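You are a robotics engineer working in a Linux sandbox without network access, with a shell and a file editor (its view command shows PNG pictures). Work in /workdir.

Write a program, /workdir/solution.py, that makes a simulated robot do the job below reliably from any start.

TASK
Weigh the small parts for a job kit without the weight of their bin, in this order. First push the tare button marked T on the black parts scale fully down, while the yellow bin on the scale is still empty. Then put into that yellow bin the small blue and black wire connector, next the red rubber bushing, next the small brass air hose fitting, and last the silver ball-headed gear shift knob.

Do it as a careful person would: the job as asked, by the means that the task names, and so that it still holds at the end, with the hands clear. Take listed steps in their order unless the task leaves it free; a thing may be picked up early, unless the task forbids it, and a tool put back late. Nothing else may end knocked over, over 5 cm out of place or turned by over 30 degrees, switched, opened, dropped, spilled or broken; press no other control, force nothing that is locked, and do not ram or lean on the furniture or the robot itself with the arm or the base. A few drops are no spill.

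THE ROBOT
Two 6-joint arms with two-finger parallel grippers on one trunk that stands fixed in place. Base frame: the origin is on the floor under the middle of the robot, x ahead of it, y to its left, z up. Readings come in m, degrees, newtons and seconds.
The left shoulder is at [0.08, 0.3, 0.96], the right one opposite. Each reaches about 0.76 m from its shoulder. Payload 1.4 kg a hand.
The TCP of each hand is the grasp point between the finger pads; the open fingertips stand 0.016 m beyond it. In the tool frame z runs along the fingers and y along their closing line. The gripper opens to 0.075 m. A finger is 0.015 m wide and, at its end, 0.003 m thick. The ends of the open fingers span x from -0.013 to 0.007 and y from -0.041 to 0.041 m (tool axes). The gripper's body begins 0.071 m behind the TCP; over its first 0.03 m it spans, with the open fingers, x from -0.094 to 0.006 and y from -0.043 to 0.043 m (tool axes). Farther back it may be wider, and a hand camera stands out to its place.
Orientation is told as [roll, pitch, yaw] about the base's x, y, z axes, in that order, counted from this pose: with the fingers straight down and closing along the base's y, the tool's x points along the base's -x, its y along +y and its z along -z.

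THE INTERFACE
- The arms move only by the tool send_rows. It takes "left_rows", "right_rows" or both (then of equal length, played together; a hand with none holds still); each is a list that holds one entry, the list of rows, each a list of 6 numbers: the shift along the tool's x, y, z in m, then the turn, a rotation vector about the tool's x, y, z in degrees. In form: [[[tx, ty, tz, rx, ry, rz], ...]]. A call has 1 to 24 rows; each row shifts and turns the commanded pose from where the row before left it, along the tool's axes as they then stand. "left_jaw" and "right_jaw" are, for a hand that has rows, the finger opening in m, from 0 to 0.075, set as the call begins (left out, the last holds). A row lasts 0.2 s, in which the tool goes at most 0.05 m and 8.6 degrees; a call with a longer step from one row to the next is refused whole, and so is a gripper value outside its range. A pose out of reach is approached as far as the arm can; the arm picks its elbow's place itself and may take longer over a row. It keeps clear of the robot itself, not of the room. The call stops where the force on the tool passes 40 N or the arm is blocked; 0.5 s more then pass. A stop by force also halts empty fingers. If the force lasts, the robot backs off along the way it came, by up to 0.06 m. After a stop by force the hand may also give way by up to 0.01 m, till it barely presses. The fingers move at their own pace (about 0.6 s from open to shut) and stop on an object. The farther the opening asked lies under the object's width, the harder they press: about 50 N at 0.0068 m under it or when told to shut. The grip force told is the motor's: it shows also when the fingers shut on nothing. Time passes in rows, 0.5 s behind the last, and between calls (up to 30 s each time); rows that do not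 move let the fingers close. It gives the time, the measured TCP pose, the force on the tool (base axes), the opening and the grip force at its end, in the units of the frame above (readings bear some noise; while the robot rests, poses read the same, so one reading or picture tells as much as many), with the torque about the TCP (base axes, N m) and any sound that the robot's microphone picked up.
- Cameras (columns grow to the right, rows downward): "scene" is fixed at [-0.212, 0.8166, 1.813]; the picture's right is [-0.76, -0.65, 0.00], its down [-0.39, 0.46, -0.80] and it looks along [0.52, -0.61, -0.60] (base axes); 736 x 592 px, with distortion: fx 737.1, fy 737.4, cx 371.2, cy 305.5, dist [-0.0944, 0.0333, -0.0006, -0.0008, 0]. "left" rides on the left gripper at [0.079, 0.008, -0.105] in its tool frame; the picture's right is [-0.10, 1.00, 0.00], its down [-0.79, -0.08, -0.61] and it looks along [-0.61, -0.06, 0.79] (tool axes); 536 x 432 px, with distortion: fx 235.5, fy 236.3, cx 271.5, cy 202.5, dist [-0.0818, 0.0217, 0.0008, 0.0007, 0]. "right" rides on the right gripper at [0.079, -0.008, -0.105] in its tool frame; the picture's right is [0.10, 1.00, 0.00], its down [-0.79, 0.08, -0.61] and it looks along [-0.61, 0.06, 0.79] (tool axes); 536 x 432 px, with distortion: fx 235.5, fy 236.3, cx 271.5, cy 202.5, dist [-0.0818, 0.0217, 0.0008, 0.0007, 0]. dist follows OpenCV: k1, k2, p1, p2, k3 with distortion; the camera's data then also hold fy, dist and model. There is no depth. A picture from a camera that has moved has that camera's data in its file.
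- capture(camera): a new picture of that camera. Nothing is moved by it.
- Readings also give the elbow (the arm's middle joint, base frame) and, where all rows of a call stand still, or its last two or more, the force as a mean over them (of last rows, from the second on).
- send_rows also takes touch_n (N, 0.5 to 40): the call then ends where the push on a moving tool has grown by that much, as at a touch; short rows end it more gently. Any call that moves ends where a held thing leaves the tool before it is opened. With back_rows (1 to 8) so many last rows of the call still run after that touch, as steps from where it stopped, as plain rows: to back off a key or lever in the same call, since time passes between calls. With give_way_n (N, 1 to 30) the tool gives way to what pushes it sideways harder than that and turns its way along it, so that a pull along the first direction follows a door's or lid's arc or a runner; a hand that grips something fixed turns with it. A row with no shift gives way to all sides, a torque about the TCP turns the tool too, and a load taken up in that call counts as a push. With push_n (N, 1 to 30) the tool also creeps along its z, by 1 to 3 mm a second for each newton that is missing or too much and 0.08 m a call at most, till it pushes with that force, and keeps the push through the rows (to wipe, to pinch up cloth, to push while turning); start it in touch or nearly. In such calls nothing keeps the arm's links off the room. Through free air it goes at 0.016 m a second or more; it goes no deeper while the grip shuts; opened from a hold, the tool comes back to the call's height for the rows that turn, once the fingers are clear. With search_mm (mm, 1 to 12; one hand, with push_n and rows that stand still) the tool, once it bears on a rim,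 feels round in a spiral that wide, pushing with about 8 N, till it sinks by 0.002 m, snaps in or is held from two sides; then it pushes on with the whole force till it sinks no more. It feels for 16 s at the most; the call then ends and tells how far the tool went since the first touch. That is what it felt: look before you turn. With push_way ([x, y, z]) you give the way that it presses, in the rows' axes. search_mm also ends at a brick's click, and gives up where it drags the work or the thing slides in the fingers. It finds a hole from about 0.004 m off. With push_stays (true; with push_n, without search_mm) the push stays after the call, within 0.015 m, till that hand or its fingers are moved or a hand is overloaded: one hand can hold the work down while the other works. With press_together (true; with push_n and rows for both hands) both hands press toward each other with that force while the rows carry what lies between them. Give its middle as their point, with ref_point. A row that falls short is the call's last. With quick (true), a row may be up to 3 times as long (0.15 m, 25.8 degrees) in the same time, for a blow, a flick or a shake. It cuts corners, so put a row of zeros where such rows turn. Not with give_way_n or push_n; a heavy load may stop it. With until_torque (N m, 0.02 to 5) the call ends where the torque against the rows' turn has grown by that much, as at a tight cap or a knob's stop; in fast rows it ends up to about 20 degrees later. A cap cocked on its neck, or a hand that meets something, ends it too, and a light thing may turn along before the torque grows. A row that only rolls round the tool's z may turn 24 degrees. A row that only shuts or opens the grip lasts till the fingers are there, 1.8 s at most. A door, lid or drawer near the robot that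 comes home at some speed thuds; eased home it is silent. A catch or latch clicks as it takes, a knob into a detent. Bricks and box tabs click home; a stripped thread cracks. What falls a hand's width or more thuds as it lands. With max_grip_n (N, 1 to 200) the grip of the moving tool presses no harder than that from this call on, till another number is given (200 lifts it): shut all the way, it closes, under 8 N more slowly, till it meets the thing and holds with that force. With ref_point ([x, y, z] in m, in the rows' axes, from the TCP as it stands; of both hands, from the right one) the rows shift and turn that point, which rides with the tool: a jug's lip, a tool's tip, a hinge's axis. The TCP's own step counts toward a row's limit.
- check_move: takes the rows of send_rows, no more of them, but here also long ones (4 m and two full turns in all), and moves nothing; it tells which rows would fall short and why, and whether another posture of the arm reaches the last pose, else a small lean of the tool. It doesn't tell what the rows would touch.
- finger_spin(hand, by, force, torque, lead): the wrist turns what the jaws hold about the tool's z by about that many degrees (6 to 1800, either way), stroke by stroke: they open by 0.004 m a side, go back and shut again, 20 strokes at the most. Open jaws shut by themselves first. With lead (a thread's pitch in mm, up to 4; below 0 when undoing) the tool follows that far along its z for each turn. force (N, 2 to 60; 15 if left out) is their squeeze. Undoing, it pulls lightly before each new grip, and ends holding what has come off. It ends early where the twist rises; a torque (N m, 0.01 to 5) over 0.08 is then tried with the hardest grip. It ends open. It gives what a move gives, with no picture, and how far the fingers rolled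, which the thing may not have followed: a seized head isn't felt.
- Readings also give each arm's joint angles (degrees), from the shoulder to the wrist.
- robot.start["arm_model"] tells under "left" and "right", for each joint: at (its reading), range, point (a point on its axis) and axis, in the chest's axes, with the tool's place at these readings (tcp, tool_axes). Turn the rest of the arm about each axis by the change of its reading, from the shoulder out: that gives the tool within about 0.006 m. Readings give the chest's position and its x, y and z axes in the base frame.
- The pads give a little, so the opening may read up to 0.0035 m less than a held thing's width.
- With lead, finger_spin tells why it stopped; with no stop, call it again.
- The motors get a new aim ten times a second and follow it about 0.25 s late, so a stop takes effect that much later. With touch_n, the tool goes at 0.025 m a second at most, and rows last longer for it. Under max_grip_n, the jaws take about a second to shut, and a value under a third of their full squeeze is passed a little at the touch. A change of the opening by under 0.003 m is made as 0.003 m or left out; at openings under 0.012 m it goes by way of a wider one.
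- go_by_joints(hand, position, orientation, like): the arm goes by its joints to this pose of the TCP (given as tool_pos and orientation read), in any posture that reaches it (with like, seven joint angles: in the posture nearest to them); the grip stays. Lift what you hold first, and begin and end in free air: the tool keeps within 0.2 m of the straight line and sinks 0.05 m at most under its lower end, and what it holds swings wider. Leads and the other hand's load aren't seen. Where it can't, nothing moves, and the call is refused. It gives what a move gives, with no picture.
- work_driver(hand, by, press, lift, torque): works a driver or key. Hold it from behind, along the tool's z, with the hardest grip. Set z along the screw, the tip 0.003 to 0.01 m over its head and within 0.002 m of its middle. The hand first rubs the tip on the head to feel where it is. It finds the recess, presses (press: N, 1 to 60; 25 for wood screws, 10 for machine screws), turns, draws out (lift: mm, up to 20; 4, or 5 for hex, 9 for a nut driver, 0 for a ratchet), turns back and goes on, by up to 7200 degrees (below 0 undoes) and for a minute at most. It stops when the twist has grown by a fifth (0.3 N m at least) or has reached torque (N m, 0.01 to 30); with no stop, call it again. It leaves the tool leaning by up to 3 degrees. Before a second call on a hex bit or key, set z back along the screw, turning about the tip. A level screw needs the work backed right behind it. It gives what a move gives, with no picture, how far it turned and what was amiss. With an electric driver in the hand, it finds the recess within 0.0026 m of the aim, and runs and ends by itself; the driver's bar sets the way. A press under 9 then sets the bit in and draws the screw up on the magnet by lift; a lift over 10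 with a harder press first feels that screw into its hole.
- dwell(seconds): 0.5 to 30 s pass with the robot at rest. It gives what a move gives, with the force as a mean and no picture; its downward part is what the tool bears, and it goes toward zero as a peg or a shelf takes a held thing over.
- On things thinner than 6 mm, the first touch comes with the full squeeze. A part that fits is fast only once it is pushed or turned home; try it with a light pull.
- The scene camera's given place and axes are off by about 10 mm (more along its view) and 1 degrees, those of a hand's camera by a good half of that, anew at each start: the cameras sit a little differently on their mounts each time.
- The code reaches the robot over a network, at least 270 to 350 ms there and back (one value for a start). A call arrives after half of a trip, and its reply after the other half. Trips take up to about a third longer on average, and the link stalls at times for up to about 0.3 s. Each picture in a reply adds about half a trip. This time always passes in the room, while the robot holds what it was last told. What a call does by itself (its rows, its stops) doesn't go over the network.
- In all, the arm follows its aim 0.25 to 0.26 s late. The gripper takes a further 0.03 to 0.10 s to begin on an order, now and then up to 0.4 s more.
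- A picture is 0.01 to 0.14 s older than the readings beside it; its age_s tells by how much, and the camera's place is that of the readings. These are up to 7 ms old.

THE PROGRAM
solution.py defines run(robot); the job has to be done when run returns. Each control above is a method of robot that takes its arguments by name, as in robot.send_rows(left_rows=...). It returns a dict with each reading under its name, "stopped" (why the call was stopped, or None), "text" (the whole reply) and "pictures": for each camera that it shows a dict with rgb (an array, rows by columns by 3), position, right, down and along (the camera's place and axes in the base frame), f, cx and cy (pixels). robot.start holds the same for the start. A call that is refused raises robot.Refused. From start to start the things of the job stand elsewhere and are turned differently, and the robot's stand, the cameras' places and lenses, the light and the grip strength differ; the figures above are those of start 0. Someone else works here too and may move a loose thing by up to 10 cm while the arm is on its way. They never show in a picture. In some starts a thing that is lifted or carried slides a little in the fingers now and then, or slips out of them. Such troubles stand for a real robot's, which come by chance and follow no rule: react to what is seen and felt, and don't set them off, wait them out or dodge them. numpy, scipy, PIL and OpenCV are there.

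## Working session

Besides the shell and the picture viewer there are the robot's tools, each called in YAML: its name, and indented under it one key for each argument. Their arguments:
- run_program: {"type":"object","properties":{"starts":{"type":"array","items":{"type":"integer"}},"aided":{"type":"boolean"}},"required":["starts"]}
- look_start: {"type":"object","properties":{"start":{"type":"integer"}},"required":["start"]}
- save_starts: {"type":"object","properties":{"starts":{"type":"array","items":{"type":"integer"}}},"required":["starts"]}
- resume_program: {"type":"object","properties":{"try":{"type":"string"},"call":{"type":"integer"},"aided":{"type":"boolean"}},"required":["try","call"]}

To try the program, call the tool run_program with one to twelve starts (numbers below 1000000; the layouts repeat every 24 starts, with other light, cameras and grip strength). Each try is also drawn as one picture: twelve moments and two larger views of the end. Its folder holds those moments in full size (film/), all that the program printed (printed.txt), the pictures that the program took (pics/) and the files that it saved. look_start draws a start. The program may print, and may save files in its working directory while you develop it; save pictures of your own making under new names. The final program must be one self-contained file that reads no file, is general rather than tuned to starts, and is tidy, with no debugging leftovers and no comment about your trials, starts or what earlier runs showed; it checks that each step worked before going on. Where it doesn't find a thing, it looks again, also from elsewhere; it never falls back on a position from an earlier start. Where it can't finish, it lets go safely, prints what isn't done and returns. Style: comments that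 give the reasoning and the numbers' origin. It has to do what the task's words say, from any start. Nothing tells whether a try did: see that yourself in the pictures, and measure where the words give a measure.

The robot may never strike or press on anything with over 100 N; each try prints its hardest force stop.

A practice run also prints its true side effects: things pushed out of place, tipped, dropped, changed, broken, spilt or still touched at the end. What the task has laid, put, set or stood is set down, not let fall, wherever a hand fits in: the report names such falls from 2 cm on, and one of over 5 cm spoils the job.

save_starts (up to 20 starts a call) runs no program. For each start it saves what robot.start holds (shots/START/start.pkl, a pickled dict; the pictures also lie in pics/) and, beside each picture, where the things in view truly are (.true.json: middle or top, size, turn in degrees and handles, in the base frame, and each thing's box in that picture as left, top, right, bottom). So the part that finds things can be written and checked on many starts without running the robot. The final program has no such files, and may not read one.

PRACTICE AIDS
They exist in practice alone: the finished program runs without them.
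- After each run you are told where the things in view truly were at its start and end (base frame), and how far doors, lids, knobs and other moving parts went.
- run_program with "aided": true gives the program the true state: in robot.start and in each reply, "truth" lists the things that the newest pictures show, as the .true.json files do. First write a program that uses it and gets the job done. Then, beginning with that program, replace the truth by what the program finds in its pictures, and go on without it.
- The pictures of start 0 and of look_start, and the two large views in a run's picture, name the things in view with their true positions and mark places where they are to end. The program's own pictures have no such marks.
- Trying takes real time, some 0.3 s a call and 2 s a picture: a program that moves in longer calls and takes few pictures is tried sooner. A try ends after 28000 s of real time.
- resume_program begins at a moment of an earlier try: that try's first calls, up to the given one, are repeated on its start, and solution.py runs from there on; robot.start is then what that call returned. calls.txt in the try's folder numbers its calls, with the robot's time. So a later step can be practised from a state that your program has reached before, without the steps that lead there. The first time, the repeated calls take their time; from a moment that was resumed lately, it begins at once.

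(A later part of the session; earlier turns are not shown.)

```bash
cd /workdir; cat src/00_head.py src/10_geometry.py src/20_arm_model.py src/30_bin.py
```

```text
"""Tare the parts scale, then put four small parts into its yellow bin, in order.

The arms are soft and their readings are off by degrees, so nothing is done by
dead reckoning: the bin serves as a landmark for both hand cameras, each part is
matched with a simple model of its shape, and grasps and releases are searched
against a height map so that the hand sets each part down low inside the bin.
Lengths are in metres and in the base frame unless said otherwise.
"""
from collections import namedtuple
from contextlib import suppress
from dataclasses import dataclass
from functools import cached_property, partial
from itertools import chain, product

import cv2
import numpy as np
from scipy import ndimage
from scipy.optimize import least_squares, minimize
from scipy.spatial import ConvexHull
from scipy.spatial.transform import Rotation

# ------------------------------------------------------------------ geometry

# Tool axes with the fingers straight down, from which orientations are told.
FINGERS_DOWN = np.diag([-1.0, 1.0, -1.0])
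UP = np.array([0.0, 0.0, 1.0])


def turn(vector):
    """Rotation matrix of a rotation vector in radians."""
    return cv2.Rodrigues(np.asarray(vector, float))[0]


def turn_vector(matrix):
    return Rotation.from_matrix(matrix).as_rotvec()


def pose(rotation, position):
    result = np.eye(4)
    result[:3, :3], result[:3, 3] = rotation, position
    return result


def flat_pose(x, y, z, yaw):
    return pose(turn([0, 0, yaw]), [x, y, z])


def shifted(frame, shift):
    return pose(frame[:3, :3], frame[:3, 3] + shift)


def nudged(frame, twist):
    """A frame shifted by twist[:3] and turned in place by twist[3:]."""
    return pose(turn(twist[3:]) @ frame[:3, :3], frame[:3, 3] + twist[:3])


def twist_between(start, end):
    return np.r_[end[:3, 3] - start[:3, 3],
                 turn_vector(end[:3, :3] @ start[:3, :3].T)]


def out_of(frame, points):
    """Points given in a frame, expressed in that frame's parent."""
    return np.asarray(points, float) @ frame[:3, :3].T + frame[:3, 3]


def into(frame, points):
    return (np.asarray(points, float) - frame[:3, 3]) @ frame[:3, :3]


def unit(vectors):
    return vectors / (np.linalg.norm(vectors, axis=-1, keepdims=True) + 1e-12)


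def grid(*axes):
    return np.stack(np.meshgrid(*axes, indexing="ij"), -1).reshape(-1, len(axes))


def hand_axes(heading, tilt, roll):
    """Tool axes, from degrees: the fingers lean by tilt from straight down
    toward the compass heading, and the hand is rolled about them."""
    heading, tilt, roll = np.radians([heading, tilt, roll])
    return (turn([0, 0, heading]) @ turn([0, -tilt, 0]) @ FINGERS_DOWN
            @ turn([0, 0, roll]))


class Picture:
    """A picture with its lens; frame is the camera's pose."""

    def __init__(self, data):
        self.rgb = np.ascontiguousarray(data["rgb"], dtype=np.uint8)
        self.size = np.array(self.rgb.shape[1::-1])
        self.focal = np.array([data["f"], data.get("fy", data["f"])])
        self.centre = np.array([data["cx"], data["cy"]])
        self.dist = np.array(data.get("dist", np.zeros(5)), float)
        axes = np.c_[data["right"], data["down"], data["along"]]
        self.frame = pose(Rotation.from_matrix(axes).as_matrix(), data["position"])
        self.hidden = np.zeros(self.rgb.shape[:2], np.uint8)  # by the hand
        self.lacks_bin = False  # whether it should show the bin but does not

    def pixels(self, local):
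        """Pixels of points given in the camera's own frame."""
        flat = local[..., :2] / np.maximum(local[..., 2:], 1e-3)
        x, y = np.moveaxis(np.clip(flat, -3, 3), -1, 0)
        k1, k2, p1, p2, k3 = self.dist
        r2 = x * x + y * y
        radial = 1 + r2 * (k1 + r2 * (k2 + r2 * k3))
        bent = np.stack([x * radial + 2 * p1 * x * y + p2 * (r2 + 2 * x * x),
                         y * radial + 2 * p2 * x * y + p1 * (r2 + 2 * y * y)], -1)
        return bent * self.focal + self.centre

    def project(self, points):
        return self.pixels(into(self.frame, points))

    def rays(self, pixels):
        lens = np.array([[self.focal[0], 0, self.centre[0]],
                         [0, self.focal[1], self.centre[1]], [0, 0, 1]])
        flat = cv2.undistortPoints(np.asarray(pixels, float).reshape(-1, 1, 2),
                                   lens, self.dist)[:, 0]
        return unit(np.c_[flat, np.ones(len(flat))]) @ self.frame[:3, :3].T

    def on_level(self, pixels, height):
        """Where the pixels' rays meet a level plane."""
        rays, eye = self.rays(pixels), self.frame[:3, 3]
        return eye + rays * (height - eye[2]) / np.minimum(rays[:, 2:], -1e-3)

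    def shows(self, pixels, border=2):
        inside = np.all((pixels > border) & (pixels < self.size - 1 - border), -1)
        return inside & (sample(self.hidden, pixels, order=0) == 0)


def white_balance(rgb):
    """The matrix that takes out a camera's colour cast, found from the nearly grey
    pixels of a picture of the floor. Colours below are given for a light in which
    that grey lacks 3 % of blue."""
    pixels = rgb.reshape(-1, 3) + 1.0
    peak = pixels.max(1)
    grey = pixels[(pixels.min(1) > 0.7 * peak) & (peak > 30) & (peak < 240)]
    return np.diag([1, 1, 0.97] / np.median(grey / grey[:, 1:2], 0))


def sample(image, pixels, order=1):
    return ndimage.map_coordinates(image, [pixels[..., 1], pixels[..., 0]],
                                   order=order, mode="nearest")


def find_edges(image, pixels, normals, reach, outermost=False):
    """Offset and size of the steepest fall of an image along each normal. Where
    outermost is set, a fall does not count if the image rises again beyond it."""
    steps = np.arange(-reach - 1, reach + 1.01, 0.25)
    profile = sample(image, pixels[:, None] + steps[:, None] * normals[:, None])
    profile = np.where(np.reshape(outermost, (-1, 1)),
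                       np.maximum.accumulate(profile[:, ::-1], 1)[:, ::-1], profile)
    fall = ndimage.gaussian_filter1d(profile[:, :-8] - profile[:, 8:], 2, axis=1)
    best = fall.argmax(1)
    inner = (best > 0) & (best < fall.shape[1] - 1)
    return steps[4:-4][best], fall.max(1) * inner


def slopes(function, values, step=1e-5):
    """A function's value and its Jacobian (last axis) by finite differences."""
    here = function(values)
    return here, np.stack([(function(values + step * axis) - here) / step
                           for axis in np.eye(len(values))], -1)


def climb(function, start, steps):
    """A local maximum, as (value, place)."""
    fit = minimize(lambda trial: -function(start + trial * steps), np.zeros(len(steps)),
                   method="Nelder-Mead", options={
                       "initial_simplex": np.eye(len(steps) + 1, len(steps), -1),
                       "xatol": 0.1, "fatol": 0.003})
    return -fit.fun, start + fit.x * steps

# ------------------------------------------------------------ the arm's build

class Chain:
    """Closed-form kinematics, with lengths and ranges from the arm model.

    A vertical axis turns a plane that holds three parallel joints; the last two
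    axes meet in one point of that plane, the wrist.
    """

    def __init__(self, start, side):
        model, real = start["arm_model"][side], [0, 1, 3, 4, 5, 6]
        chest = np.array(start["chest position"])
        points = np.array(model["point"])[real] + chest
        axes = unit(np.array(model["axis"])[real])
        tool = pose(np.array(model["tool_axes"]).T, np.array(model["tcp"]) + chest)
        wrist = points[5] + axes[5] * ((points[4] - points[5]) @ axes[5])
        self.root = np.r_[points[0][:2], points[1][2]]
        self.lengths = np.linalg.norm(
            np.diff([self.root, *points[1:4], wrist], axis=0), axis=1)
        self.wrist = into(tool, wrist)
        angles, _, own_axes = self.solve(tool[:3, :3], tool[:3, 3])
        sense = np.sign((own_axes * axes).sum(1))[:, None]
        room = np.array(model["range"])[real] - np.array(model["at"])[real, None]
        self.limits = np.sort(angles[:, None] + sense * room, axis=1)
        # A nearly straight elbow gains no reach and moves in jerks.
        self.limits[2, 0] = 14

    def solve(self, rotation, position):
        """Joint angles (degrees), points and axes for one or many tool poses."""
        offset, upper, fore, link = self.lengths
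        wrist = position + rotation @ self.wrist
        outward = unit((wrist - self.root) * [1, 1, 0])
        across = np.cross(UP, outward)
        shoulder = self.root + offset * outward
        fingers = np.broadcast_to(rotation[..., 2], wrist.shape)
        aside = (fingers * across).sum(-1)
        link_way = unit(fingers - aside[..., None] * across)
        knuckle = wrist - link * link_way

        def lean(way):
            return np.arctan2((way * outward).sum(-1), way[..., 2])

        span = np.linalg.norm(knuckle - shoulder, axis=-1)
        bend = np.arccos(np.clip((span ** 2 - upper ** 2 - fore ** 2)
                                 / (2 * upper * fore), -1, 1))
        raised = lean(knuckle - shoulder) - np.arctan2(
            fore * np.sin(bend), upper + fore * np.cos(bend))
        elbow = shoulder + upper * (np.sin(raised)[..., None] * outward
                                    + np.cos(raised)[..., None] * UP)
        pitch = (lean(link_way) - raised - bend + np.pi) % (2 * np.pi) - np.pi
        hinge = np.cross(across, link_way)
        roll = np.arctan2(-(rotation[..., 1] * hinge).sum(-1),
                          (rotation[..., 0] * hinge).sum(-1))
        angles = [np.arctan2(outward[..., 1], outward[..., 0]), raised, bend,
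                  pitch, np.arcsin(aside), roll]
        return (np.degrees(np.stack(angles, -1)),
                np.stack([shoulder - offset * outward, shoulder, elbow, knuckle,
                          wrist, wrist], -2),
                np.stack([np.cross(outward, across), across, across, across,
                          -hinge, fingers], -2))

    def angles(self, tool):
        return self.solve(tool[:3, :3], tool[:3, 3])[0]

    def forward(self, angles):
        """The tool's pose at these joint angles."""
        swing, raised, bend, pitch, aside, roll = np.radians(angles)
        leans = np.r_[np.pi / 2, np.cumsum([raised, bend, pitch])]
        wrist = [self.lengths @ np.sin(leans), 0, self.lengths @ np.cos(leans)]
        rotation = (turn([0, 0, swing]) @ turn([0, leans[-1], 0])
                    @ turn([-aside, 0, 0]) @ turn([0, 0, roll]))
        return pose(rotation, self.root + turn([0, 0, swing]) @ wrist - rotation @ self.wrist)

    def lifted(self, tool, height):
        """The pose raised by the shoulder alone. The bench is at shoulder height,
        so this goes almost straight up, and it never leaves the arm's reach."""
        angles, points, _ = self.solve(tool[:3, :3], tool[:3, 3])
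        angles[1] -= np.degrees(height / np.linalg.norm((tool[:3, 3] - points[1])[:2]))
        return self.forward(angles)

    def room(self, rotation, position):
        """Degrees left to the nearest joint limit; below 0 is out of reach."""
        angles = self.solve(rotation, position)[0]
        return np.minimum(angles - self.limits[:, 0],
                          self.limits[:, 1] - angles).min(-1)


FULLY_OPEN = 0.075
FINGERTIP = np.array([0.0, 0.0, 0.016])
# Tool x and z of the pad's corner on the camera's side.
PAD_CORNER = np.array([0.005, 0.016])
# Straight stretches of a finger's outline as the hand camera sees it, measured
# in its pictures: (x, distance from the pad, z) in tool axes at both ends, and
# whether the free side lies away from (+1) or toward (-1) the other finger.
FINGER_EDGES = [((0.006, 0.0030, 0.013), (0.006, 0.0066, -0.007), 1),
                ((0.006, 0.0085, -0.015), (0.006, 0.0210, -0.045), 1),
                ((-0.013, 0.0, 0.006), (-0.040, 0.0016, -0.024), -1)]
# Cross sections of the wedge-shaped finger: z, least x, greatest x, thickness.
FINGER_SECTIONS = np.array([[-0.071, -0.080, 0.007, 0.024],
                            [-0.050, -0.064, 0.007, 0.023],
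                            [-0.011, -0.028, 0.007, 0.007],
                            [0.010, -0.010, 0.007, 0.0035],
                            [0.016, -0.005, 0.004, 0.002]])


def finger_points(opening, sign, levels, across=2):
    """Points on both faces of one finger, in tool axes."""
    points = []
    for z in levels:
        low, high, thick = (np.interp(z, FINGER_SECTIONS[:, 0], column)
                            for column in FINGER_SECTIONS.T[1:])
        points.append(grid(np.linspace(low, high, across),
                           sign * (opening / 2 + np.array([0, thick])), [z]))
    return np.concatenate(points)


def hand_silhouette(picture, mount, opening):
    """Mask of the pixels that the hand covers in its own camera."""
    mask = np.zeros_like(picture.hidden)
    pieces = [finger_points(opening, sign, FINGER_SECTIONS[k:k + 2, 0])
              for sign in (-1, 1) for k in range(len(FINGER_SECTIONS) - 1)]
    pieces.append(grid([-0.09, 0.007], [-0.05, 0.05], [-0.056, -0.2]))
    for piece in pieces:
        corners = picture.pixels(into(mount, piece)).round().astype(np.int32)
        cv2.fillConvexPoly(mask, cv2.convexHull(corners), 1)
    return cv2.dilate(mask, np.ones((5, 5), np.uint8))


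def finger_outline(picture, mount, opening):
    """Points of FINGER_EDGES, their pixels and normals toward the free side."""
    points, normals = [], []
    for sign in (-1, 1):
        for first, last, free in FINGER_EDGES:
            line = (np.linspace(first, last, 12) + [0, opening / 2, 0]) * [1, sign, 1]
            along = np.gradient(picture.pixels(into(mount, line)), axis=0)
            normal = unit(along[:, ::-1] * [1, -1])
            points.append(line)
            normals.append(normal * np.sign(normal[:, :1]) * sign * free)
    points = np.concatenate(points)
    return points, picture.pixels(into(mount, points)), np.concatenate(normals)


def fit_mount(told, shots):
    """The camera's true pose in the tool frame, from (picture, opening) pairs
    that show the dark fingers before something brighter. Also gives the share of
    the outline that was found."""
    darkness = [-picture.rgb.max(2).astype(np.float32) for picture, _ in shots]
    # The mount is off by about 6 mm, so three times that is searched.
    shifts = grid(*[np.arange(-0.018, 0.0181, 0.002)] * 3)
    score = 0
    for (picture, opening), dark in zip(shots, darkness):
        points, _, normals = finger_outline(picture, told, opening)
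        pixels = picture.pixels(into(told, points - shifts[:, None]))
        step = sample(dark, pixels - 3 * normals) - sample(dark, pixels + 3 * normals)
        score = score + np.clip(step, -40, 40).mean(1)
    twist = np.r_[shifts[score.argmax()], 0, 0, 0]
    spread = np.array([0.006] * 3 + [0.007] * 3)
    for reach in (6, 3, 2):
        found = []
        for (picture, opening), dark in zip(shots, darkness):
            points, pixels, normals = finger_outline(picture, nudged(told, twist), opening)
            offset, fall = find_edges(dark, pixels, normals, reach)
            sure = fall > 15
            found.append((picture, points[sure], normals[sure],
                          (pixels + offset[:, None] * normals)[sure]))

        def misses(trial, found=found):
            mount = nudged(told, trial)
            return np.concatenate(
                [((picture.pixels(into(mount, points)) - seen) * normals).sum(1)
                 for picture, points, normals, seen in found] + [0.4 * trial / spread])

        fit = least_squares(misses, twist, loss="cauchy", f_scale=reach / 4, x_scale=spread)
        twist = fit.x
    share = (np.abs(fit.fun[:-6]) < 1).sum() / (len(points) * len(shots))
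    return nudged(told, twist), share

# ------------------------------------------------- the bin, used as a landmark

# The bin's frame lies in the middle of its underside, with +y toward the front,
# which is half as high as the other walls; the side walls slope down to it.
BIN_HALF_WIDTH, BIN_HALF_LENGTH, BIN_HEIGHT = 0.0525, 0.09, 0.075
BIN_WALL, BIN_FRONT_HEIGHT, BIN_SLOPE_START = 0.003, 0.0375, 0.054
BIN_CORNERS = np.array([
    [x, y, z] for x in (-BIN_HALF_WIDTH, BIN_HALF_WIDTH) for y, z in [
        (-BIN_HALF_LENGTH, 0), (BIN_HALF_LENGTH, 0), (BIN_HALF_LENGTH, BIN_FRONT_HEIGHT),
        (BIN_SLOPE_START, BIN_HEIGHT), (-BIN_HALF_LENGTH, BIN_HEIGHT)]])
# Heights of the bench and of the scale's plate. Each hand measures its own
# height against the bin, so an error of a centimetre or two here cancels.
BENCH = 0.93
PLATE = BENCH + 0.018
# The scale's plate in the bin's frame, and the floor of the bin.
SCALE_X, SCALE_Y = (-0.128, 0.092), (-0.085, 0.085)
BIN_FLOOR = PLATE + BIN_WALL


def rim_height(y):
    return np.interp(y, [BIN_SLOPE_START, BIN_HALF_LENGTH], [BIN_HEIGHT, BIN_FRONT_HEIGHT])


def behind_bin(bin_frame, eyes, points, short=0.0):
    """Whether a wall of the bin stands between the eyes and the points; a wall
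    within short of a point does not count."""
    eyes, points = into(bin_frame, eyes), into(bin_frame, points)
    points = points + short * unit(eyes - points)
    blocked = False
    half = [BIN_HALF_WIDTH, BIN_HALF_LENGTH]
    for axis, sign in product((0, 1), (-1, 1)):
        share = (sign * half[axis] - eyes[..., axis]) / ((points - eyes)[..., axis] + 1e-9)
        meet = eyes + share[..., None] * (points - eyes)
        blocked = blocked | ((share > 0) & (share < 1) & (abs(meet[..., 1 - axis]) < half[1 - axis])
                             & (meet[..., 2] < rim_height(meet[..., 1])))
    return blocked


def yellowness(rgb):
    """High on the bin; low on the mat, and on wood and paper, which hold blue."""
    red, green, blue = np.moveaxis(rgb.astype(np.float32), -1, 0)
    return np.minimum(red, 1.2 * green) - blue


def yellow_mask(rgb):
    hue, saturation, value = cv2.split(cv2.cvtColor(rgb, cv2.COLOR_RGB2HSV))
    return (hue >= 18) & (hue <= 33) & (saturation > 160) & (value > 70)


def guess_bin(picture):
    """Rough poses of the bin, one for each broad yellow patch that fits its outline."""
    # The holes are the label on the front; opening by 11 pixels takes the cord out.
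    mask = ndimage.binary_fill_holes(yellow_mask(picture.rgb)) & (picture.hidden == 0)
    mask = cv2.morphologyEx(mask.astype(np.uint8), cv2.MORPH_OPEN, np.ones((11, 11), np.uint8))
    _, _, stats, middles = cv2.connectedComponentsWithStats(mask)
    guesses = []
    for middle in middles[1:][stats[1:, cv2.CC_STAT_AREA] > 1000]:
        # A finger may cut the bin in two, so all the yellow nearby counts.
        patch = mask & cv2.circle(np.zeros_like(mask), middle.astype(int).tolist(), 100, 1, -1)

        def overlap(place, patch=patch):
            corners = picture.project(out_of(flat_pose(*place), BIN_CORNERS))
            painted = cv2.fillConvexPoly(np.zeros_like(mask), cv2.convexHull(
                (corners * 16).astype(np.int32)), 1, shift=4) & (picture.hidden == 0)
            return np.count_nonzero(painted & patch) / np.count_nonzero(painted | patch)

        # The height is left free, since the hand's own tilt is not yet known.
        x, y, _ = picture.on_level(middle, PLATE + BIN_HEIGHT / 2)[0]
        value, place = max((climb(overlap, np.array([x, y, PLATE, yaw]), [0.015] * 3 + [0.2])
                            for yaw in np.radians(np.arange(0, 360, 30))), key=lambda fit: fit[0])
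        if value > 0.7 and abs(place[2] - PLATE) < 0.06:
            guesses.append(flat_pose(*place[:2], PLATE, place[3]))
    return guesses


def bin_outline(picture, bin_frame):
    """Points along the bin's outline, their pixels and outward normals."""
    corners = out_of(bin_frame, BIN_CORNERS)
    local = into(picture.frame, corners)
    # The hull is taken as seen toward the bin, which holds even if a corner
    # lies beside the lens.
    toward = unit(local.mean(0))
    sideways = unit(np.cross([0, 1, 0], toward))
    flat = local @ np.c_[sideways, np.cross(toward, sideways)] / np.maximum(
        local @ toward, 1e-3)[:, None]
    order = ConvexHull(flat).vertices
    points, ways = [], []
    for ends in np.c_[order, np.roll(order, -1)]:
        # No edge joins the tops of the two slopes; the bin is open there.
        if np.all(BIN_CORNERS[ends, 1] == BIN_SLOPE_START):
            continue
        first, last = corners[ends]
        count = int(np.linalg.norm(last - first) / 0.004)
        points += list(np.linspace(first, last, count + 1)[1:-1])
        ways += [unit(last - first)] * (count - 1)
    points = np.array(points)
    pixels = picture.project(points)
    along = picture.project(points + 1e-4 * np.array(ways)) - pixels
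    return points, pixels, unit(along[:, ::-1] * [1, -1])


class PoseFilter:
    """Kalman filter for the gap between a hand's read and true pose.

    "True" means relative to the bin as first located, which is all the job needs.
    The gap is modelled by its causes, so that what is learnt in one posture
    carries over to the next; every picture that shows the bin corrects it.
    """

    # Spreads before the first picture, in the order of the state.
    SPREAD = np.r_[
        np.radians([0.15, 0.15, 0.15, 0.25, 0.25, 0.3]),  # play in each joint
        np.radians([0.8, 0.8, 0.8, 1.5, 1.5, 1.5]),  # zero of each joint
        np.radians([1.5, 1.5, 3.0]),  # sag of the lifting joints per metre of lever
        [0.003] * 3, np.radians([2.0] * 3),  # seat of the hand on the wrist
        [0.015, 0.015, 0.006], np.radians([0.3, 0.3, 2.0]),  # pose of the bin
        0.5]  # pixels by which blur widens a bright outline
    PLAY, BIN_SLIDE = slice(0, 6), [21, 22, 26]

    def __init__(self, chain, bin_frame):
        self.chain, self.bin_frame = chain, bin_frame
        self.state = np.zeros(len(self.SPREAD))
        self.covariance = np.diag(self.SPREAD ** 2)

    def effects(self, read):
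        """The twist of the tool that each entry of the state causes, for one
        read pose or a stack of them."""
        rotation, tcp = read[..., :3, :3], read[..., None, :3, 3]
        _, points, axes = self.chain.solve(rotation, tcp[..., 0, :])
        levers = np.linalg.norm((points[..., 4:5, :] - points)[..., :2], axis=-1, keepdims=True)
        tool_axes, base_axes = rotation.swapaxes(-1, -2), np.eye(3) + 0 * rotation

        def about(ways, centre):
            return np.concatenate([np.cross(ways, tcp - centre), ways], -1)

        def along(ways):
            return np.concatenate([ways, 0 * ways], -1)

        joints = about(axes, points)
        return np.concatenate(
            [joints, joints, (joints * levers)[..., 1:4, :],
             along(tool_axes), about(tool_axes, tcp),
             along(base_axes), about(base_axes, self.bin_frame[:3, 3]),
             0 * joints[..., :1, :]], -2).swapaxes(-1, -2)

    def true(self, read):
        return nudged(read, self.effects(read) @ self.state)

    def to_read(self, true):
        """The reading at which the hand truly has this pose."""
        read = true
        for _ in range(3):
            read = nudged(true, -self.effects(read) @ self.state)
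        return read

    def doubt_bin(self):
        """Allow for the bin having been nudged on the scale."""
        self.covariance[self.BIN_SLIDE, self.BIN_SLIDE] += np.array([0.002, 0.002, 0.015]) ** 2

    def correct(self, picture, read, mount):
        """Fit the bin's outline and give the picture its true camera pose.
        Tells how many points of the outline agree."""
        # The play is taken up anew by every move.
        self.state[self.PLAY] = self.covariance[self.PLAY] = self.covariance[:, self.PLAY] = 0
        self.covariance[self.PLAY, self.PLAY] = np.diag(self.SPREAD[self.PLAY] ** 2)
        # Only seven mixtures of the state show: the twist and the widening.
        shown = np.r_[self.effects(read), np.eye(len(self.state))[-1:]]
        expected, doubt = shown @ self.state, shown @ self.covariance @ shown.T
        fit = self.fit_outline(picture, lambda twist: nudged(read, twist) @ mount,
                               expected, doubt)
        agreeing = 0
        if fit is not None:
            found, left_doubt, agreeing = fit
            gain = self.covariance @ shown.T @ np.linalg.inv(doubt)
            self.state += gain @ (found - expected)
            self.covariance += gain @ (left_doubt - doubt) @ gain.T
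        picture.frame = self.true(read) @ mount
        # From right over the bin, too little of its outline may show to tell.
        in_view = picture.shows(bin_outline(picture, self.bin_frame)[1], 4)
        picture.lacks_bin = fit is None and in_view.sum() > 40
        return agreeing

    def fit_outline(self, picture, camera_at, expected, doubt):
        yellow = yellowness(picture.rgb)
        mask = cv2.GaussianBlur(yellow_mask(picture.rgb).astype(np.float32), (0, 0), 1.0)
        found, weight = expected.copy(), np.linalg.inv(doubt)
        # The clean mask guides the wide search; the plain colour has the finer edge.
        for image, least, reach in ([(mask, 0.3, reach) for reach in (40, 25, 15, 8, 5)]
                                    + [(yellow, 15, 3), (yellow, 15, 2)]):
            picture.frame = camera_at(found[:6])
            points, pixels, normals = bin_outline(picture, self.bin_frame)
            # The label on the front has edges of its own, just inside the bin's.
            on_front = into(self.bin_frame, points)[:, 1] > BIN_SLOPE_START
            offset, fall = find_edges(image, pixels, normals, reach, on_front)
            seen = pixels + offset[:, None] * normals
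            in_view = picture.shows(pixels, 4)
            sure = (in_view & (fall > least) & picture.shows(seen + 2 * normals)
                    & (sample(mask, seen - 3 * normals) > 0.5))
            if sure.sum() < 15:
                return None
            points, normals, seen = points[sure], normals[sure], seen[sure]

            def misses(trial, points=points, normals=normals, seen=seen):
                pixels = picture.pixels(into(camera_at(trial[:6]), points))
                return ((pixels - seen) * normals).sum(1) + trial[6]

            for _ in range(3):
                miss, slope = slopes(misses, found)
                # Neighbours along an edge err alike, so each counts as good to
                # half the reach only; far outliers count hardly at all.
                trust = 1 / (1 + (3 * miss / reach) ** 2) / (reach / 2) ** 2
                information = weight + slope.T @ (trust[:, None] * slope)
                found -= np.linalg.solve(
                    information, slope.T @ (trust * miss) + weight @ (found - expected))
        agreeing = (np.abs(misses(found)) < 1).sum()
        if agreeing < max(15, 0.55 * in_view.sum()):
            return None
        return found, np.linalg.inv(information), agreeing


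def locate_bin(shots):
    """The bin's frame that agrees best with all (hand, picture, read) shots, or None."""
    best, most = None, 0
    for guess in [guess for _, picture, _ in shots for guess in guess_bin(picture)]:
        # Each round moves the bin to where the hands' filters would have it.
        for _ in range(6):
            slide, agreeing = np.zeros(6), 0
            for hand, picture, read in shots:
                trial = PoseFilter(hand.chain, guess)
                agreeing += trial.correct(picture, read, hand.mount)
                slide[[0, 1, 5]] += trial.state[trial.BIN_SLIDE] / len(shots)
            guess = nudged(guess, -slide)
        if agreeing > most:
            best, most = guess, agreeing
    return best
```

```bash
cd /workdir; cat src/40_parts.py src/50_vision.py
```

```text
# ----------------------------------------------------------------- the parts

def block(xs, ys, zs):
    return grid(*(np.linspace(low, high, 2 + int((high - low) / 0.009))
                  for low, high in (xs, ys, zs)))


def rod(*rings):
    """Points of a round body, from (x, z, diameter) of its level cross sections."""
    angles = np.linspace(0, 2 * np.pi, 12, endpoint=False)
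    return np.concatenate([np.c_[x + width / 2 * np.cos(angles), width / 2 * np.sin(angles),
                                 np.full(12, z)] for x, z, width in rings])


# A grip: the point between the pads, the part's width there, and a price for
# being less secure. The jaws close along `along` (flat faces) or square to
# `around` (round bodies); a ball has neither. As they shut on a round post, the
# part may turn about it by up to `twist` degrees.
Grip = namedtuple("Grip", "point width price along around twist", defaults=(0.0, None, None, 0))
# The price of grips at an end of a part, for when it has fallen against a wall.
LAST_RESORT = 6.0


@dataclass(eq=False)
class Kind:
    """What is known of one part, in its own frame; z = 0 is its underside."""

    name: str
    pieces: list  # convex, each as a cloud of points
    rests: list  # the ways it can lie, as roll and pitch in degrees
    grips: list
    low_middle: float  # height of its middle when it lies
    spot: float  # its preferred place along the bin
    sure: float  # a match that other things on the bench hardly reach
    coloured: int = 2  # so many pieces, from the first, show its colour
    gap: int = 1  # mm; highlights and holes up to this size count as coloured
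    halo: int = 30  # mm; its colour within this distance speaks against a match
    pivot: tuple = None  # the point by which it is found; else its middle
    inset: float = 0.0  # a grip nearer than this to the pads' edge is shaky

    def __post_init__(self):
        self.body = np.concatenate(self.pieces)
        self.middle = (self.body.min(0) + self.body.max(0)) / 2
        self.pivot = self.middle if self.pivot is None else np.array(self.pivot)


X_AXIS, Y_AXIS, Z_AXIS = np.eye(3)
BALL_RADIUS, BALL_HEIGHT, STEM_END = 0.016, 0.018, 0.056

# Sizes were measured in calibrated hand-camera pictures.
# The spots fill the bin from the back, so that the hand which comes in over the
# low front never has to pass over a part.
CONNECTOR = Kind(
    "wire connector",
    pieces=[block((-0.0255, -0.001), (-0.0085, 0.0085), (0, 0.011)),
            rod((0.018, 0.013, 0.0075), (0.020, 0.023, 0.0075), (0.022, 0.033, 0.0075)),
            block((-0.001, 0.023), (-0.01, 0.01), (0, 0.013))],
    rests=[(0, 0), (90, 0), (-90, 0), (0, 155)],
    grips=[Grip((0.004, 0, 0.007), 0.020, along=Y_AXIS),
           Grip((-0.001, 0, 0.007), 0.049, 0.6, along=X_AXIS),
           Grip((0.002, 0, 0.007), 0.013, 0.3, along=Z_AXIS),
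           Grip((0.0205, 0, 0.025), 0.008, 1.2, around=Z_AXIS, twist=25),
           Grip((-0.016, 0, 0.006), 0.017, LAST_RESORT, along=Y_AXIS),
           Grip((-0.016, 0, 0.006), 0.011, LAST_RESORT, along=Z_AXIS)],
    low_middle=0.012, spot=-0.06, sure=0.58)
BUSHING = Kind(
    "rubber bushing",
    pieces=[rod((0, 0, 0.016), (0, 0, 0.037), (0, 0.004, 0.037)),
            rod((0, 0.004, 0.032), (0, 0.015, 0.032), (0, 0.027, 0.032), (0, 0.027, 0.016))],
    rests=[(0, 0), (180, 0), (0, 96)],
    grips=[Grip((0, 0, 0.015), 0.033, around=Z_AXIS),
           Grip((0, 0, 0.021), 0.033, 0.3, around=Z_AXIS),
           Grip((0, 0, 0.0135), 0.027, 0.1, along=Z_AXIS)],
    low_middle=0.0135, spot=-0.025, sure=0.78, gap=17)
FITTING = Kind(
    "air fitting",
    pieces=[rod((0, 0, 0.0175), (0, 0.010, 0.0175)),
            rod((0, 0.010, 0.012), (0, 0.020, 0.012), (0, 0.030, 0.0105), (0, 0.038, 0.008))],
    rests=[(0, 0), (0, 97)],
    grips=[Grip((0, 0, 0.017), 0.012, around=Z_AXIS),
           Grip((0, 0, 0.026), 0.011, 0.4, around=Z_AXIS),
           Grip((0, 0, 0.033), 0.010, LAST_RESORT, around=Z_AXIS),
           Grip((0, 0, 0.006), 0.018, LAST_RESORT, around=Z_AXIS),
           Grip((0, 0, 0.019), 0.038, LAST_RESORT, along=Z_AXIS)],
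    low_middle=0.012, spot=0.015, sure=0.73, gap=13, halo=10)
# A ball touches each pad in one point only, and the hand's aim is off by up to 4 mm.
KNOB = Kind(
    "shift knob",
    pieces=[rod(*[(0, BALL_HEIGHT + BALL_RADIUS * np.sin(angle), 2 * BALL_RADIUS * np.cos(angle))
                  for angle in np.radians([-75, -40, 0, 40, 75])]),
            block((0.015, STEM_END), (-0.004, 0.004), (0.003, 0.017)),
            block((-0.01, 0.01), (-0.01, 0.01), (0, 0.003))],
    rests=[(0, 0), (77, 9), (-77, 9), (150, 16), (-150, 16)],
    grips=[Grip((0, 0, BALL_HEIGHT), 2 * BALL_RADIUS),
           Grip((0.03, 0, 0.01), 0.008, 2 * LAST_RESORT, along=Y_AXIS),
           Grip((0.03, 0, 0.01), 0.014, 2 * LAST_RESORT, along=Z_AXIS)],
    low_middle=0.015, spot=0.055, sure=0.68, pivot=(0, 0, BALL_HEIGHT), inset=0.0065)
JOB_ORDER = [CONNECTOR, BUSHING, FITTING, KNOB]

# ------------------------------------------------------------- finding things

def support(bin_frame, points):
    """Height of what lies under the points: bin floor, scale plate or bench."""
    x, y, _ = np.moveaxis(into(bin_frame, points), -1, 0)
    return np.select([(abs(x) < BIN_HALF_WIDTH) & (abs(y) < BIN_HALF_LENGTH),
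                      (x > SCALE_X[0]) & (x < SCALE_X[1]) & (abs(y) < SCALE_Y[1])],
                     [BIN_FLOOR, PLATE], BENCH)


def in_bin(bin_frame, points):
    return support(bin_frame, points) == BIN_FLOOR


def at_hand(bin_frame, points):
    """Whether points lie on the stretch of bench that the hands can work on. The
    scale stands 1 cm from the bench's edge."""
    x, y, _ = np.moveaxis(into(bin_frame, points), -1, 0)
    return (x > SCALE_X[0] - 0.025) & (x < 0.2) & (abs(y) < 0.5)


def resting(kind, rest, x, y, yaw, level):
    """The frame of a part that lies in one of its ways, its pivot over x, y."""
    roll, pitch = np.radians(rest)
    rotation = turn([0, 0, yaw]) @ turn([0, pitch, 0]) @ turn([roll, 0, 0])
    pivot = rotation @ kind.pivot
    return pose(rotation, [x - pivot[0], y - pivot[1], level - (kind.body @ rotation[2]).min()])


def likeness(kind, rgb, inside):
    """How much each pixel's colour is the part's, from 0 to 1.

    Measured hues (degrees) and saturations: bushing -2 to 5 and over 0.7; fitting
    30 to 40 and over 0.73; wood about 40 and 0.53; bin about 46 and 0.9. The
    connector has 220 to 230 and over 0.6, but inside the bin, where the light is
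    yellow, it is only just bluer than red.
    """
    rgb = rgb.astype(np.float32)
    hue, saturation, value = cv2.split(cv2.cvtColor(rgb, cv2.COLOR_RGB2HSV))
    saturation = saturation * value / (value + 8)  # dark pixels are mostly noise

    def within(low, high, fade):
        off = abs((hue - (low + high) / 2 + 180) % 360 - 180) - (high - low) / 2
        return np.clip(1 - off / fade, 0, 1)

    if kind is CONNECTOR and inside:
        return np.clip(0.4 + 2.5 * (rgb[..., 2] - rgb[..., 0]) / (value + 8), 0, 1)
    if kind is CONNECTOR:
        return within(218, 245, 12) * np.clip(saturation / 0.65, 0, 1)
    if kind is BUSHING:
        return within(-4, 8, 14) * np.clip(saturation / 0.4 - 0.8, 0, 1)
    return (within(26, 33, 12) if inside else within(27, 40, 12)) * np.clip(saturation / 0.8, 0, 1)


class Patch:
    """The surroundings of a spot in a picture, straightened, at 1 mm a pixel."""

    def __init__(self, picture, spot, bin_frame, half):
        self.eye, self.half = picture.frame[:3, 3], half
        self.distance = np.linalg.norm(spot - self.eye)
        toward = unit(spot - self.eye)
        right = unit(np.cross(toward, UP))
        self.axes = np.c_[right, np.cross(toward, right), toward]
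        steps = np.arange(-half, half + 1) * 0.001
        plane = spot + steps[None, :, None] * right + steps[:, None, None] * self.axes[:, 1]
        source = picture.project(plane)
        self.rgb = cv2.remap(picture.rgb, source.astype(np.float32), None, cv2.INTER_LINEAR,
                             borderMode=cv2.BORDER_REPLICATE)
        self.shown = (picture.shows(source)
                      & ~behind_bin(bin_frame, self.eye, plane, 0.02)).astype(np.float32)

    def pixels(self, points):
        local = (points - self.eye) @ self.axes
        return local[..., :2] / local[..., 2:] * self.distance * 1000 + self.half


class ColourPatch(Patch):
    """Judges a pose by how well the part's outline covers its colour."""

    def __init__(self, kind, picture, spot, bin_frame):
        super().__init__(picture, spot, bin_frame, 45)
        self.kind = kind
        like = likeness(kind, self.rgb, in_bin(bin_frame, spot))
        # Wood and bin are somewhat like brass, so the surroundings set the zero.
        ground = cv2.medianBlur((like * 255).astype(np.uint8), 75 if kind is BUSHING else 51) / 255
        like = np.clip(2 * (like - ground) / (1.05 - ground) - 0.4, 0, 1).astype(np.float32)
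        # Closing bridges the highlights on brass and the bushing's bore.
        gap = cv2.getStructuringElement(cv2.MORPH_ELLIPSE, (kind.gap, kind.gap))
        like = cv2.morphologyEx(like, cv2.MORPH_OPEN, np.ones((3, 3), np.uint8))
        self.evidence = cv2.morphologyEx(like, cv2.MORPH_CLOSE, gap) * self.shown

    def paint(self, frame):
        """Where the part shows its colour; nearer pieces cover farther ones."""
        image = np.zeros(self.shown.shape, np.uint8)
        pieces = [out_of(frame, piece) for piece in self.kind.pieces]
        for k in np.argsort([-np.linalg.norm(piece.mean(0) - self.eye) for piece in pieces]):
            hull = cv2.convexHull((self.pixels(pieces[k]) * 16).astype(np.int32))
            cv2.fillConvexPoly(image, hull, int(k < self.kind.coloured), shift=4)
        return image.astype(np.float32)

    def pull(self, frame):
        """The level shift, of up to 25 mm, that lays the part on the most colour."""
        cover = cv2.matchTemplate(np.pad(self.evidence, 25), self.paint(frame), cv2.TM_CCORR)
        ray = self.axes @ np.r_[(np.array(cv2.minMaxLoc(cover)[3]) - 25) / 1000, self.distance]
        straight = self.axes[:, 2] * self.distance
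        return (ray * straight[2] / ray[2] - straight)[:2]

    def match(self, frame):
        painted = self.paint(frame)
        common = np.vdot(painted, self.evidence)
        # A third of what is out of sight counts as amiss, so glimpses rank low.
        expected = (2 * np.vdot(painted, self.shown) + painted.sum()) / 3
        around = cv2.dilate(painted, np.ones((2 * self.kind.halo + 1,) * 2, np.uint8))
        return common / (np.vdot(around, self.evidence) + expected - common + 1)


CIRCLE = np.c_[np.cos(np.arange(24) * np.pi / 12), np.sin(np.arange(24) * np.pi / 12)]


class Shading:
    """Cues for the knob, which mirrors its surroundings and has no fixed colour.
    They hardly depend on brightness or contrast."""

    def __init__(self, rgb, shown):
        rgb = rgb.astype(np.float32)
        image = cv2.GaussianBlur(np.log(rgb + 20), (0, 0), 0.9)
        dx, dy = (cv2.Sobel(image, -1, *order, scale=1 / 8) for order in ((1, 0), (0, 1)))
        slope = np.sqrt((dx * dx + dy * dy).mean(2)) + 1e-6
        # The slope's direction as a doubled angle, so that its sign drops out.
        scale = shown / (slope * (slope + 0.03))
        self.cosine, self.sine = (dx * dx - dy * dy).mean(2) * scale, (2 * dx * dy).mean(2) * scale
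        self.light = image.mean(2)
        self.grey = np.clip(2.2 - 4 * np.ptp(rgb, axis=2) / (rgb.max(2) + 8), 0, 1) * shown
        self.red, self.shown = likeness(BUSHING, rgb, False), shown.astype(np.float32)

    def edge(self, pixels, normals):
        """Near 1 on an edge with that normal, near -1 on one across it."""
        x, y = np.moveaxis(unit(normals), -1, 0)
        return sample(self.cosine, pixels) * (x * x - y * y) + sample(self.sine, pixels) * 2 * x * y

    def ball(self, centre, rim, inside):
        """How much a circle, with rim as offsets from its centre, looks like the
        ball: brightest in the middle, shaded in rings, and grey unless it mirrors
        the inside of the bin. Red rings are the bushing or printed digits."""
        def ring(image, share):
            return sample(image, centre + share * rim)

        rings = sum(self.edge(centre + share * rim, rim) for share in (1, 0.8, 0.55))
        dome = np.tanh((ring(self.light, 0.35) - ring(self.light, 0.85)) / 0.15)
        colour = np.where(inside, ring(self.shown, 0.4).mean(-1), ring(self.grey, 0.4).mean(-1))
        return (rings + dome).mean(-1) / 3 * colour * (1 - ring(self.red, 0.7).mean(-1)) ** 2


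class KnobPatch(Patch):
    """Judges a pose of the knob by its ball and by the edges of stem and base."""

    def __init__(self, _, picture, spot, bin_frame):
        super().__init__(picture, spot, bin_frame, 70)
        self.shading, self.inside = Shading(self.rgb, self.shown), in_bin(bin_frame, spot)

    def pull(self, _):
        return np.zeros(2)

    def edges(self, piece, centre, cover):
        """How well a piece's outline shows, farther than cover from the centre."""
        corners = cv2.convexHull(self.pixels(piece).astype(np.float32))[:, 0]
        sides = np.roll(corners, -1, 0) - corners
        points = corners + np.linspace(0.05, 0.95, 8)[:, None, None] * sides
        weight = np.linalg.norm(sides, axis=1) * (np.linalg.norm(points - centre, axis=2) > cover)
        edge = self.shading.edge(points, sides[:, ::-1] * [1, -1])
        # The added weight keeps a piece that would lie hidden from scoring by luck.
        return (edge * weight).sum() / (weight.sum() + 200)

    def match(self, frame):
        centre, radius = self.pixels(out_of(frame, KNOB.pivot)), BALL_RADIUS * 1000
        _, stem, base = (out_of(frame, piece) for piece in KNOB.pieces)
        # A knob that has fallen over may show its square base in place of the ball.
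        facing = np.clip(0.3 + frame[:3, 2] @ self.axes[:, 2], 0, 1)
        return ((0.8 - 0.2 * facing) * self.shading.ball(centre, radius * CIRCLE, self.inside)
                + 0.4 * self.edges(stem, centre, radius + 2)
                + 0.5 * facing * self.edges(base, centre, 0))


def patch_of(kind, picture, spot, bin_frame):
    return (KnobPatch if kind is KNOB else ColourPatch)(kind, picture, spot, bin_frame)


Sighting = namedtuple("Sighting", "match frame")


def fit_part(kind, pictures, spot, bin_frame):
    """The resting pose near a spot that agrees best with all the pictures."""
    patches = [patch_of(kind, picture, spot, bin_frame) for picture in pictures]
    level = support(bin_frame, spot)
    fits = []
    for rest in kind.rests:
        def match(place, rest=rest):
            frame = resting(kind, rest, *place, level)
            return np.mean([patch.match(frame) for patch in patches])

        guesses = []
        for yaw in np.radians(np.arange(0, 360, 10)):
            pull = patches[-1].pull(resting(kind, rest, *spot[:2], yaw, level))
            guesses.append(np.r_[spot[:2] + pull, yaw])
        for guess in sorted(guesses, key=match)[-3:]:
            value, place = climb(match, guess, np.array([0.003, 0.003, 0.15]))
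            # The first way of lying is the usual one, and wins a close race.
            fits.append(Sighting(value - 0.03 * (rest != kind.rests[0]),
                                 resting(kind, rest, *place, level)))
    return max(fits, key=lambda fit: fit.match)


def aim_at(kind, picture, frame, bin_frame):
    """The pose shifted, square to the line of sight, onto the part as pictured."""
    patch = patch_of(kind, picture, out_of(frame, kind.pivot), bin_frame)

    def merit(shift):
        # The pose is already good to a few mm, so a shift has to earn its way.
        return patch.match(shifted(frame, patch.axes[:, :2] @ shift)) - shift @ shift / 0.02 ** 2

    start = max(grid(*[np.arange(-0.012, 0.0121, 0.002)] * 2), key=merit)
    frame = shifted(frame, patch.axes[:, :2] @ climb(merit, start, np.array([0.001, 0.001]))[1])
    return Sighting(patch.match(frame), frame)


def coloured_spots(kind, picture, bin_frame):
    """Places of blobs that have the part's colour and about its size."""
    spots = []
    for inside in (False, True):
        mask = (likeness(kind, picture.rgb, inside) > (0.8 if kind is FITTING else 0.6))
        mask = cv2.morphologyEx((mask & (picture.hidden == 0)).astype(np.uint8), cv2.MORPH_CLOSE,
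                                np.ones((3, 3), np.uint8))
        _, _, stats, middles = cv2.connectedComponentsWithStats(mask)
        for count, pixel in zip(stats[1:, cv2.CC_STAT_AREA], middles[1:]):
            for level in (BIN_FLOOR, PLATE, BENCH):
                spot = picture.on_level(pixel, level + 0.012)[0]
                if support(bin_frame, spot) >= level:
                    break
            area = count * (into(picture.frame, spot)[2] / picture.focal[0]) ** 2
            if (count > 12 and 0.4e-4 < area < 25e-4 and at_hand(bin_frame, spot)
                    and in_bin(bin_frame, spot) == inside
                    and not behind_bin(bin_frame, picture.frame[:3, 3], spot)):
                spots.append(spot)
    return spots


def ball_spots(picture, bin_frame):
    """The few places where a grey ball of the knob's size is likeliest to lie."""
    xs, ys = np.arange(-0.15, 0.2, 0.003), np.arange(-0.5, 0.5, 0.003)
    spots = out_of(bin_frame, grid(xs, ys, [0]))
    spots[:, 2] = support(bin_frame, spots) + BALL_HEIGHT
    eye, score = picture.frame[:3, 3], np.zeros(len(spots))
    near = (picture.shows(picture.project(spots), 8) & ~behind_bin(bin_frame, eye, spots)
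            & (np.linalg.norm(spots - eye, axis=1) < 0.55))
    toward = unit(spots[near] - eye)
    right = unit(np.cross(toward, UP))
    rim = BALL_RADIUS * CIRCLE @ np.stack([right, np.cross(toward, right)], 1)
    centres = picture.project(spots[near, None])
    score[near] = Shading(picture.rgb, picture.hidden == 0).ball(
        centres, picture.project(spots[near, None] + rim) - centres, in_bin(bin_frame, spots[near]))
    peaks = score == ndimage.maximum_filter(score.reshape(len(xs), -1), 11).ravel()
    return [spots[k] for k in np.argsort(-score * peaks)[:3] if score[k] > 0.33]


def find_part(kind, picture, bin_frame):
    """All sightings of a part in one picture, the best first."""
    spots = (ball_spots(picture, bin_frame) if kind is KNOB
             else coloured_spots(kind, picture, bin_frame))
    return sorted((fit_part(kind, [picture], spot, bin_frame) for spot in spots),
                  key=lambda sighting: -sighting.match)


Panel = namedtuple("Panel", "button text text_width legible")


def read_scale(picture, bin_frame):
    """The top of the T button and the width of the display's text, or None."""
    # The strip of the plate before the bin, seen from above at 0.5 mm a pixel and
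    # at the height of the button's top, 3 mm over the plate.
    xs, ys = np.arange(-0.065, -0.145, -0.0005), np.arange(0.07, -0.11, -0.0005)
    points = out_of(bin_frame, grid(xs, ys, [0.003])).reshape(len(xs), len(ys), 3)
    pixels = picture.project(points)
    shown = picture.shows(pixels)
    pale = sample(picture.rgb.min(2).astype(np.float32), pixels) * shown

    def seek(image, template):
        _, likeness, _, (column, row) = cv2.minMaxLoc(
            cv2.matchTemplate(image, template, cv2.TM_CCOEFF_NORMED))
        return likeness, row + len(template) // 2, column + template.shape[1] // 2

    # The display is a pale window of 24 by 61 mm on the black plate.
    window_seen, row, column = seek(pale[:, :260], np.pad(np.ones((48, 122), np.float32), 8))
    window = np.s_[row - 20:row + 21, column - 57:column + 58]
    text = pale[window]
    darkest = text[4:-4, 2:-2].min(0)
    ink = np.flatnonzero(darkest < (np.percentile(darkest, 95) + darkest.min()) / 2)
    # The white T, 10 mm high and 9 mm wide, stands 55 mm to the right of the
    # window's middle, and is sought within 6 mm of there.
    letter = np.zeros((37, 37), np.float32)
    letter[9:13, 10:27] = letter[9:28, 17:20] = 1
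    near = np.s_[row - 30:row + 31, column + 80:column + 141]
    letter_seen, row, column = seek(pale[near], cv2.GaussianBlur(letter, (0, 0), 2))
    if window_seen < 0.55 or letter_seen < 0.6 or len(ink) == 0 or not shown[window].all():
        return None
    # On fewer pixels than this the digits run together.
    legible = ConvexHull(pixels[window].reshape(-1, 2)).volume > 550
    return Panel(points[near][row, column], text, np.ptp(ink) * 0.0005, legible)


def text_change(first, second):
    """How much two pictures of the display differ, over the worst digit."""
    first, second = (cv2.GaussianBlur(panel.text, (0, 0), 1.0) for panel in (first, second))
    second = second[4:-4, 14:-14]
    column, row = cv2.minMaxLoc(cv2.matchTemplate(first, second, cv2.TM_CCOEFF_NORMED))[3]
    first = first[row:row + second.shape[0], column:column + second.shape[1]]
    first, second = ((text - text.mean()) / text.std() for text in (first, second))
    return ndimage.uniform_filter1d(((first - second) ** 2).mean(0), 19).max()
```

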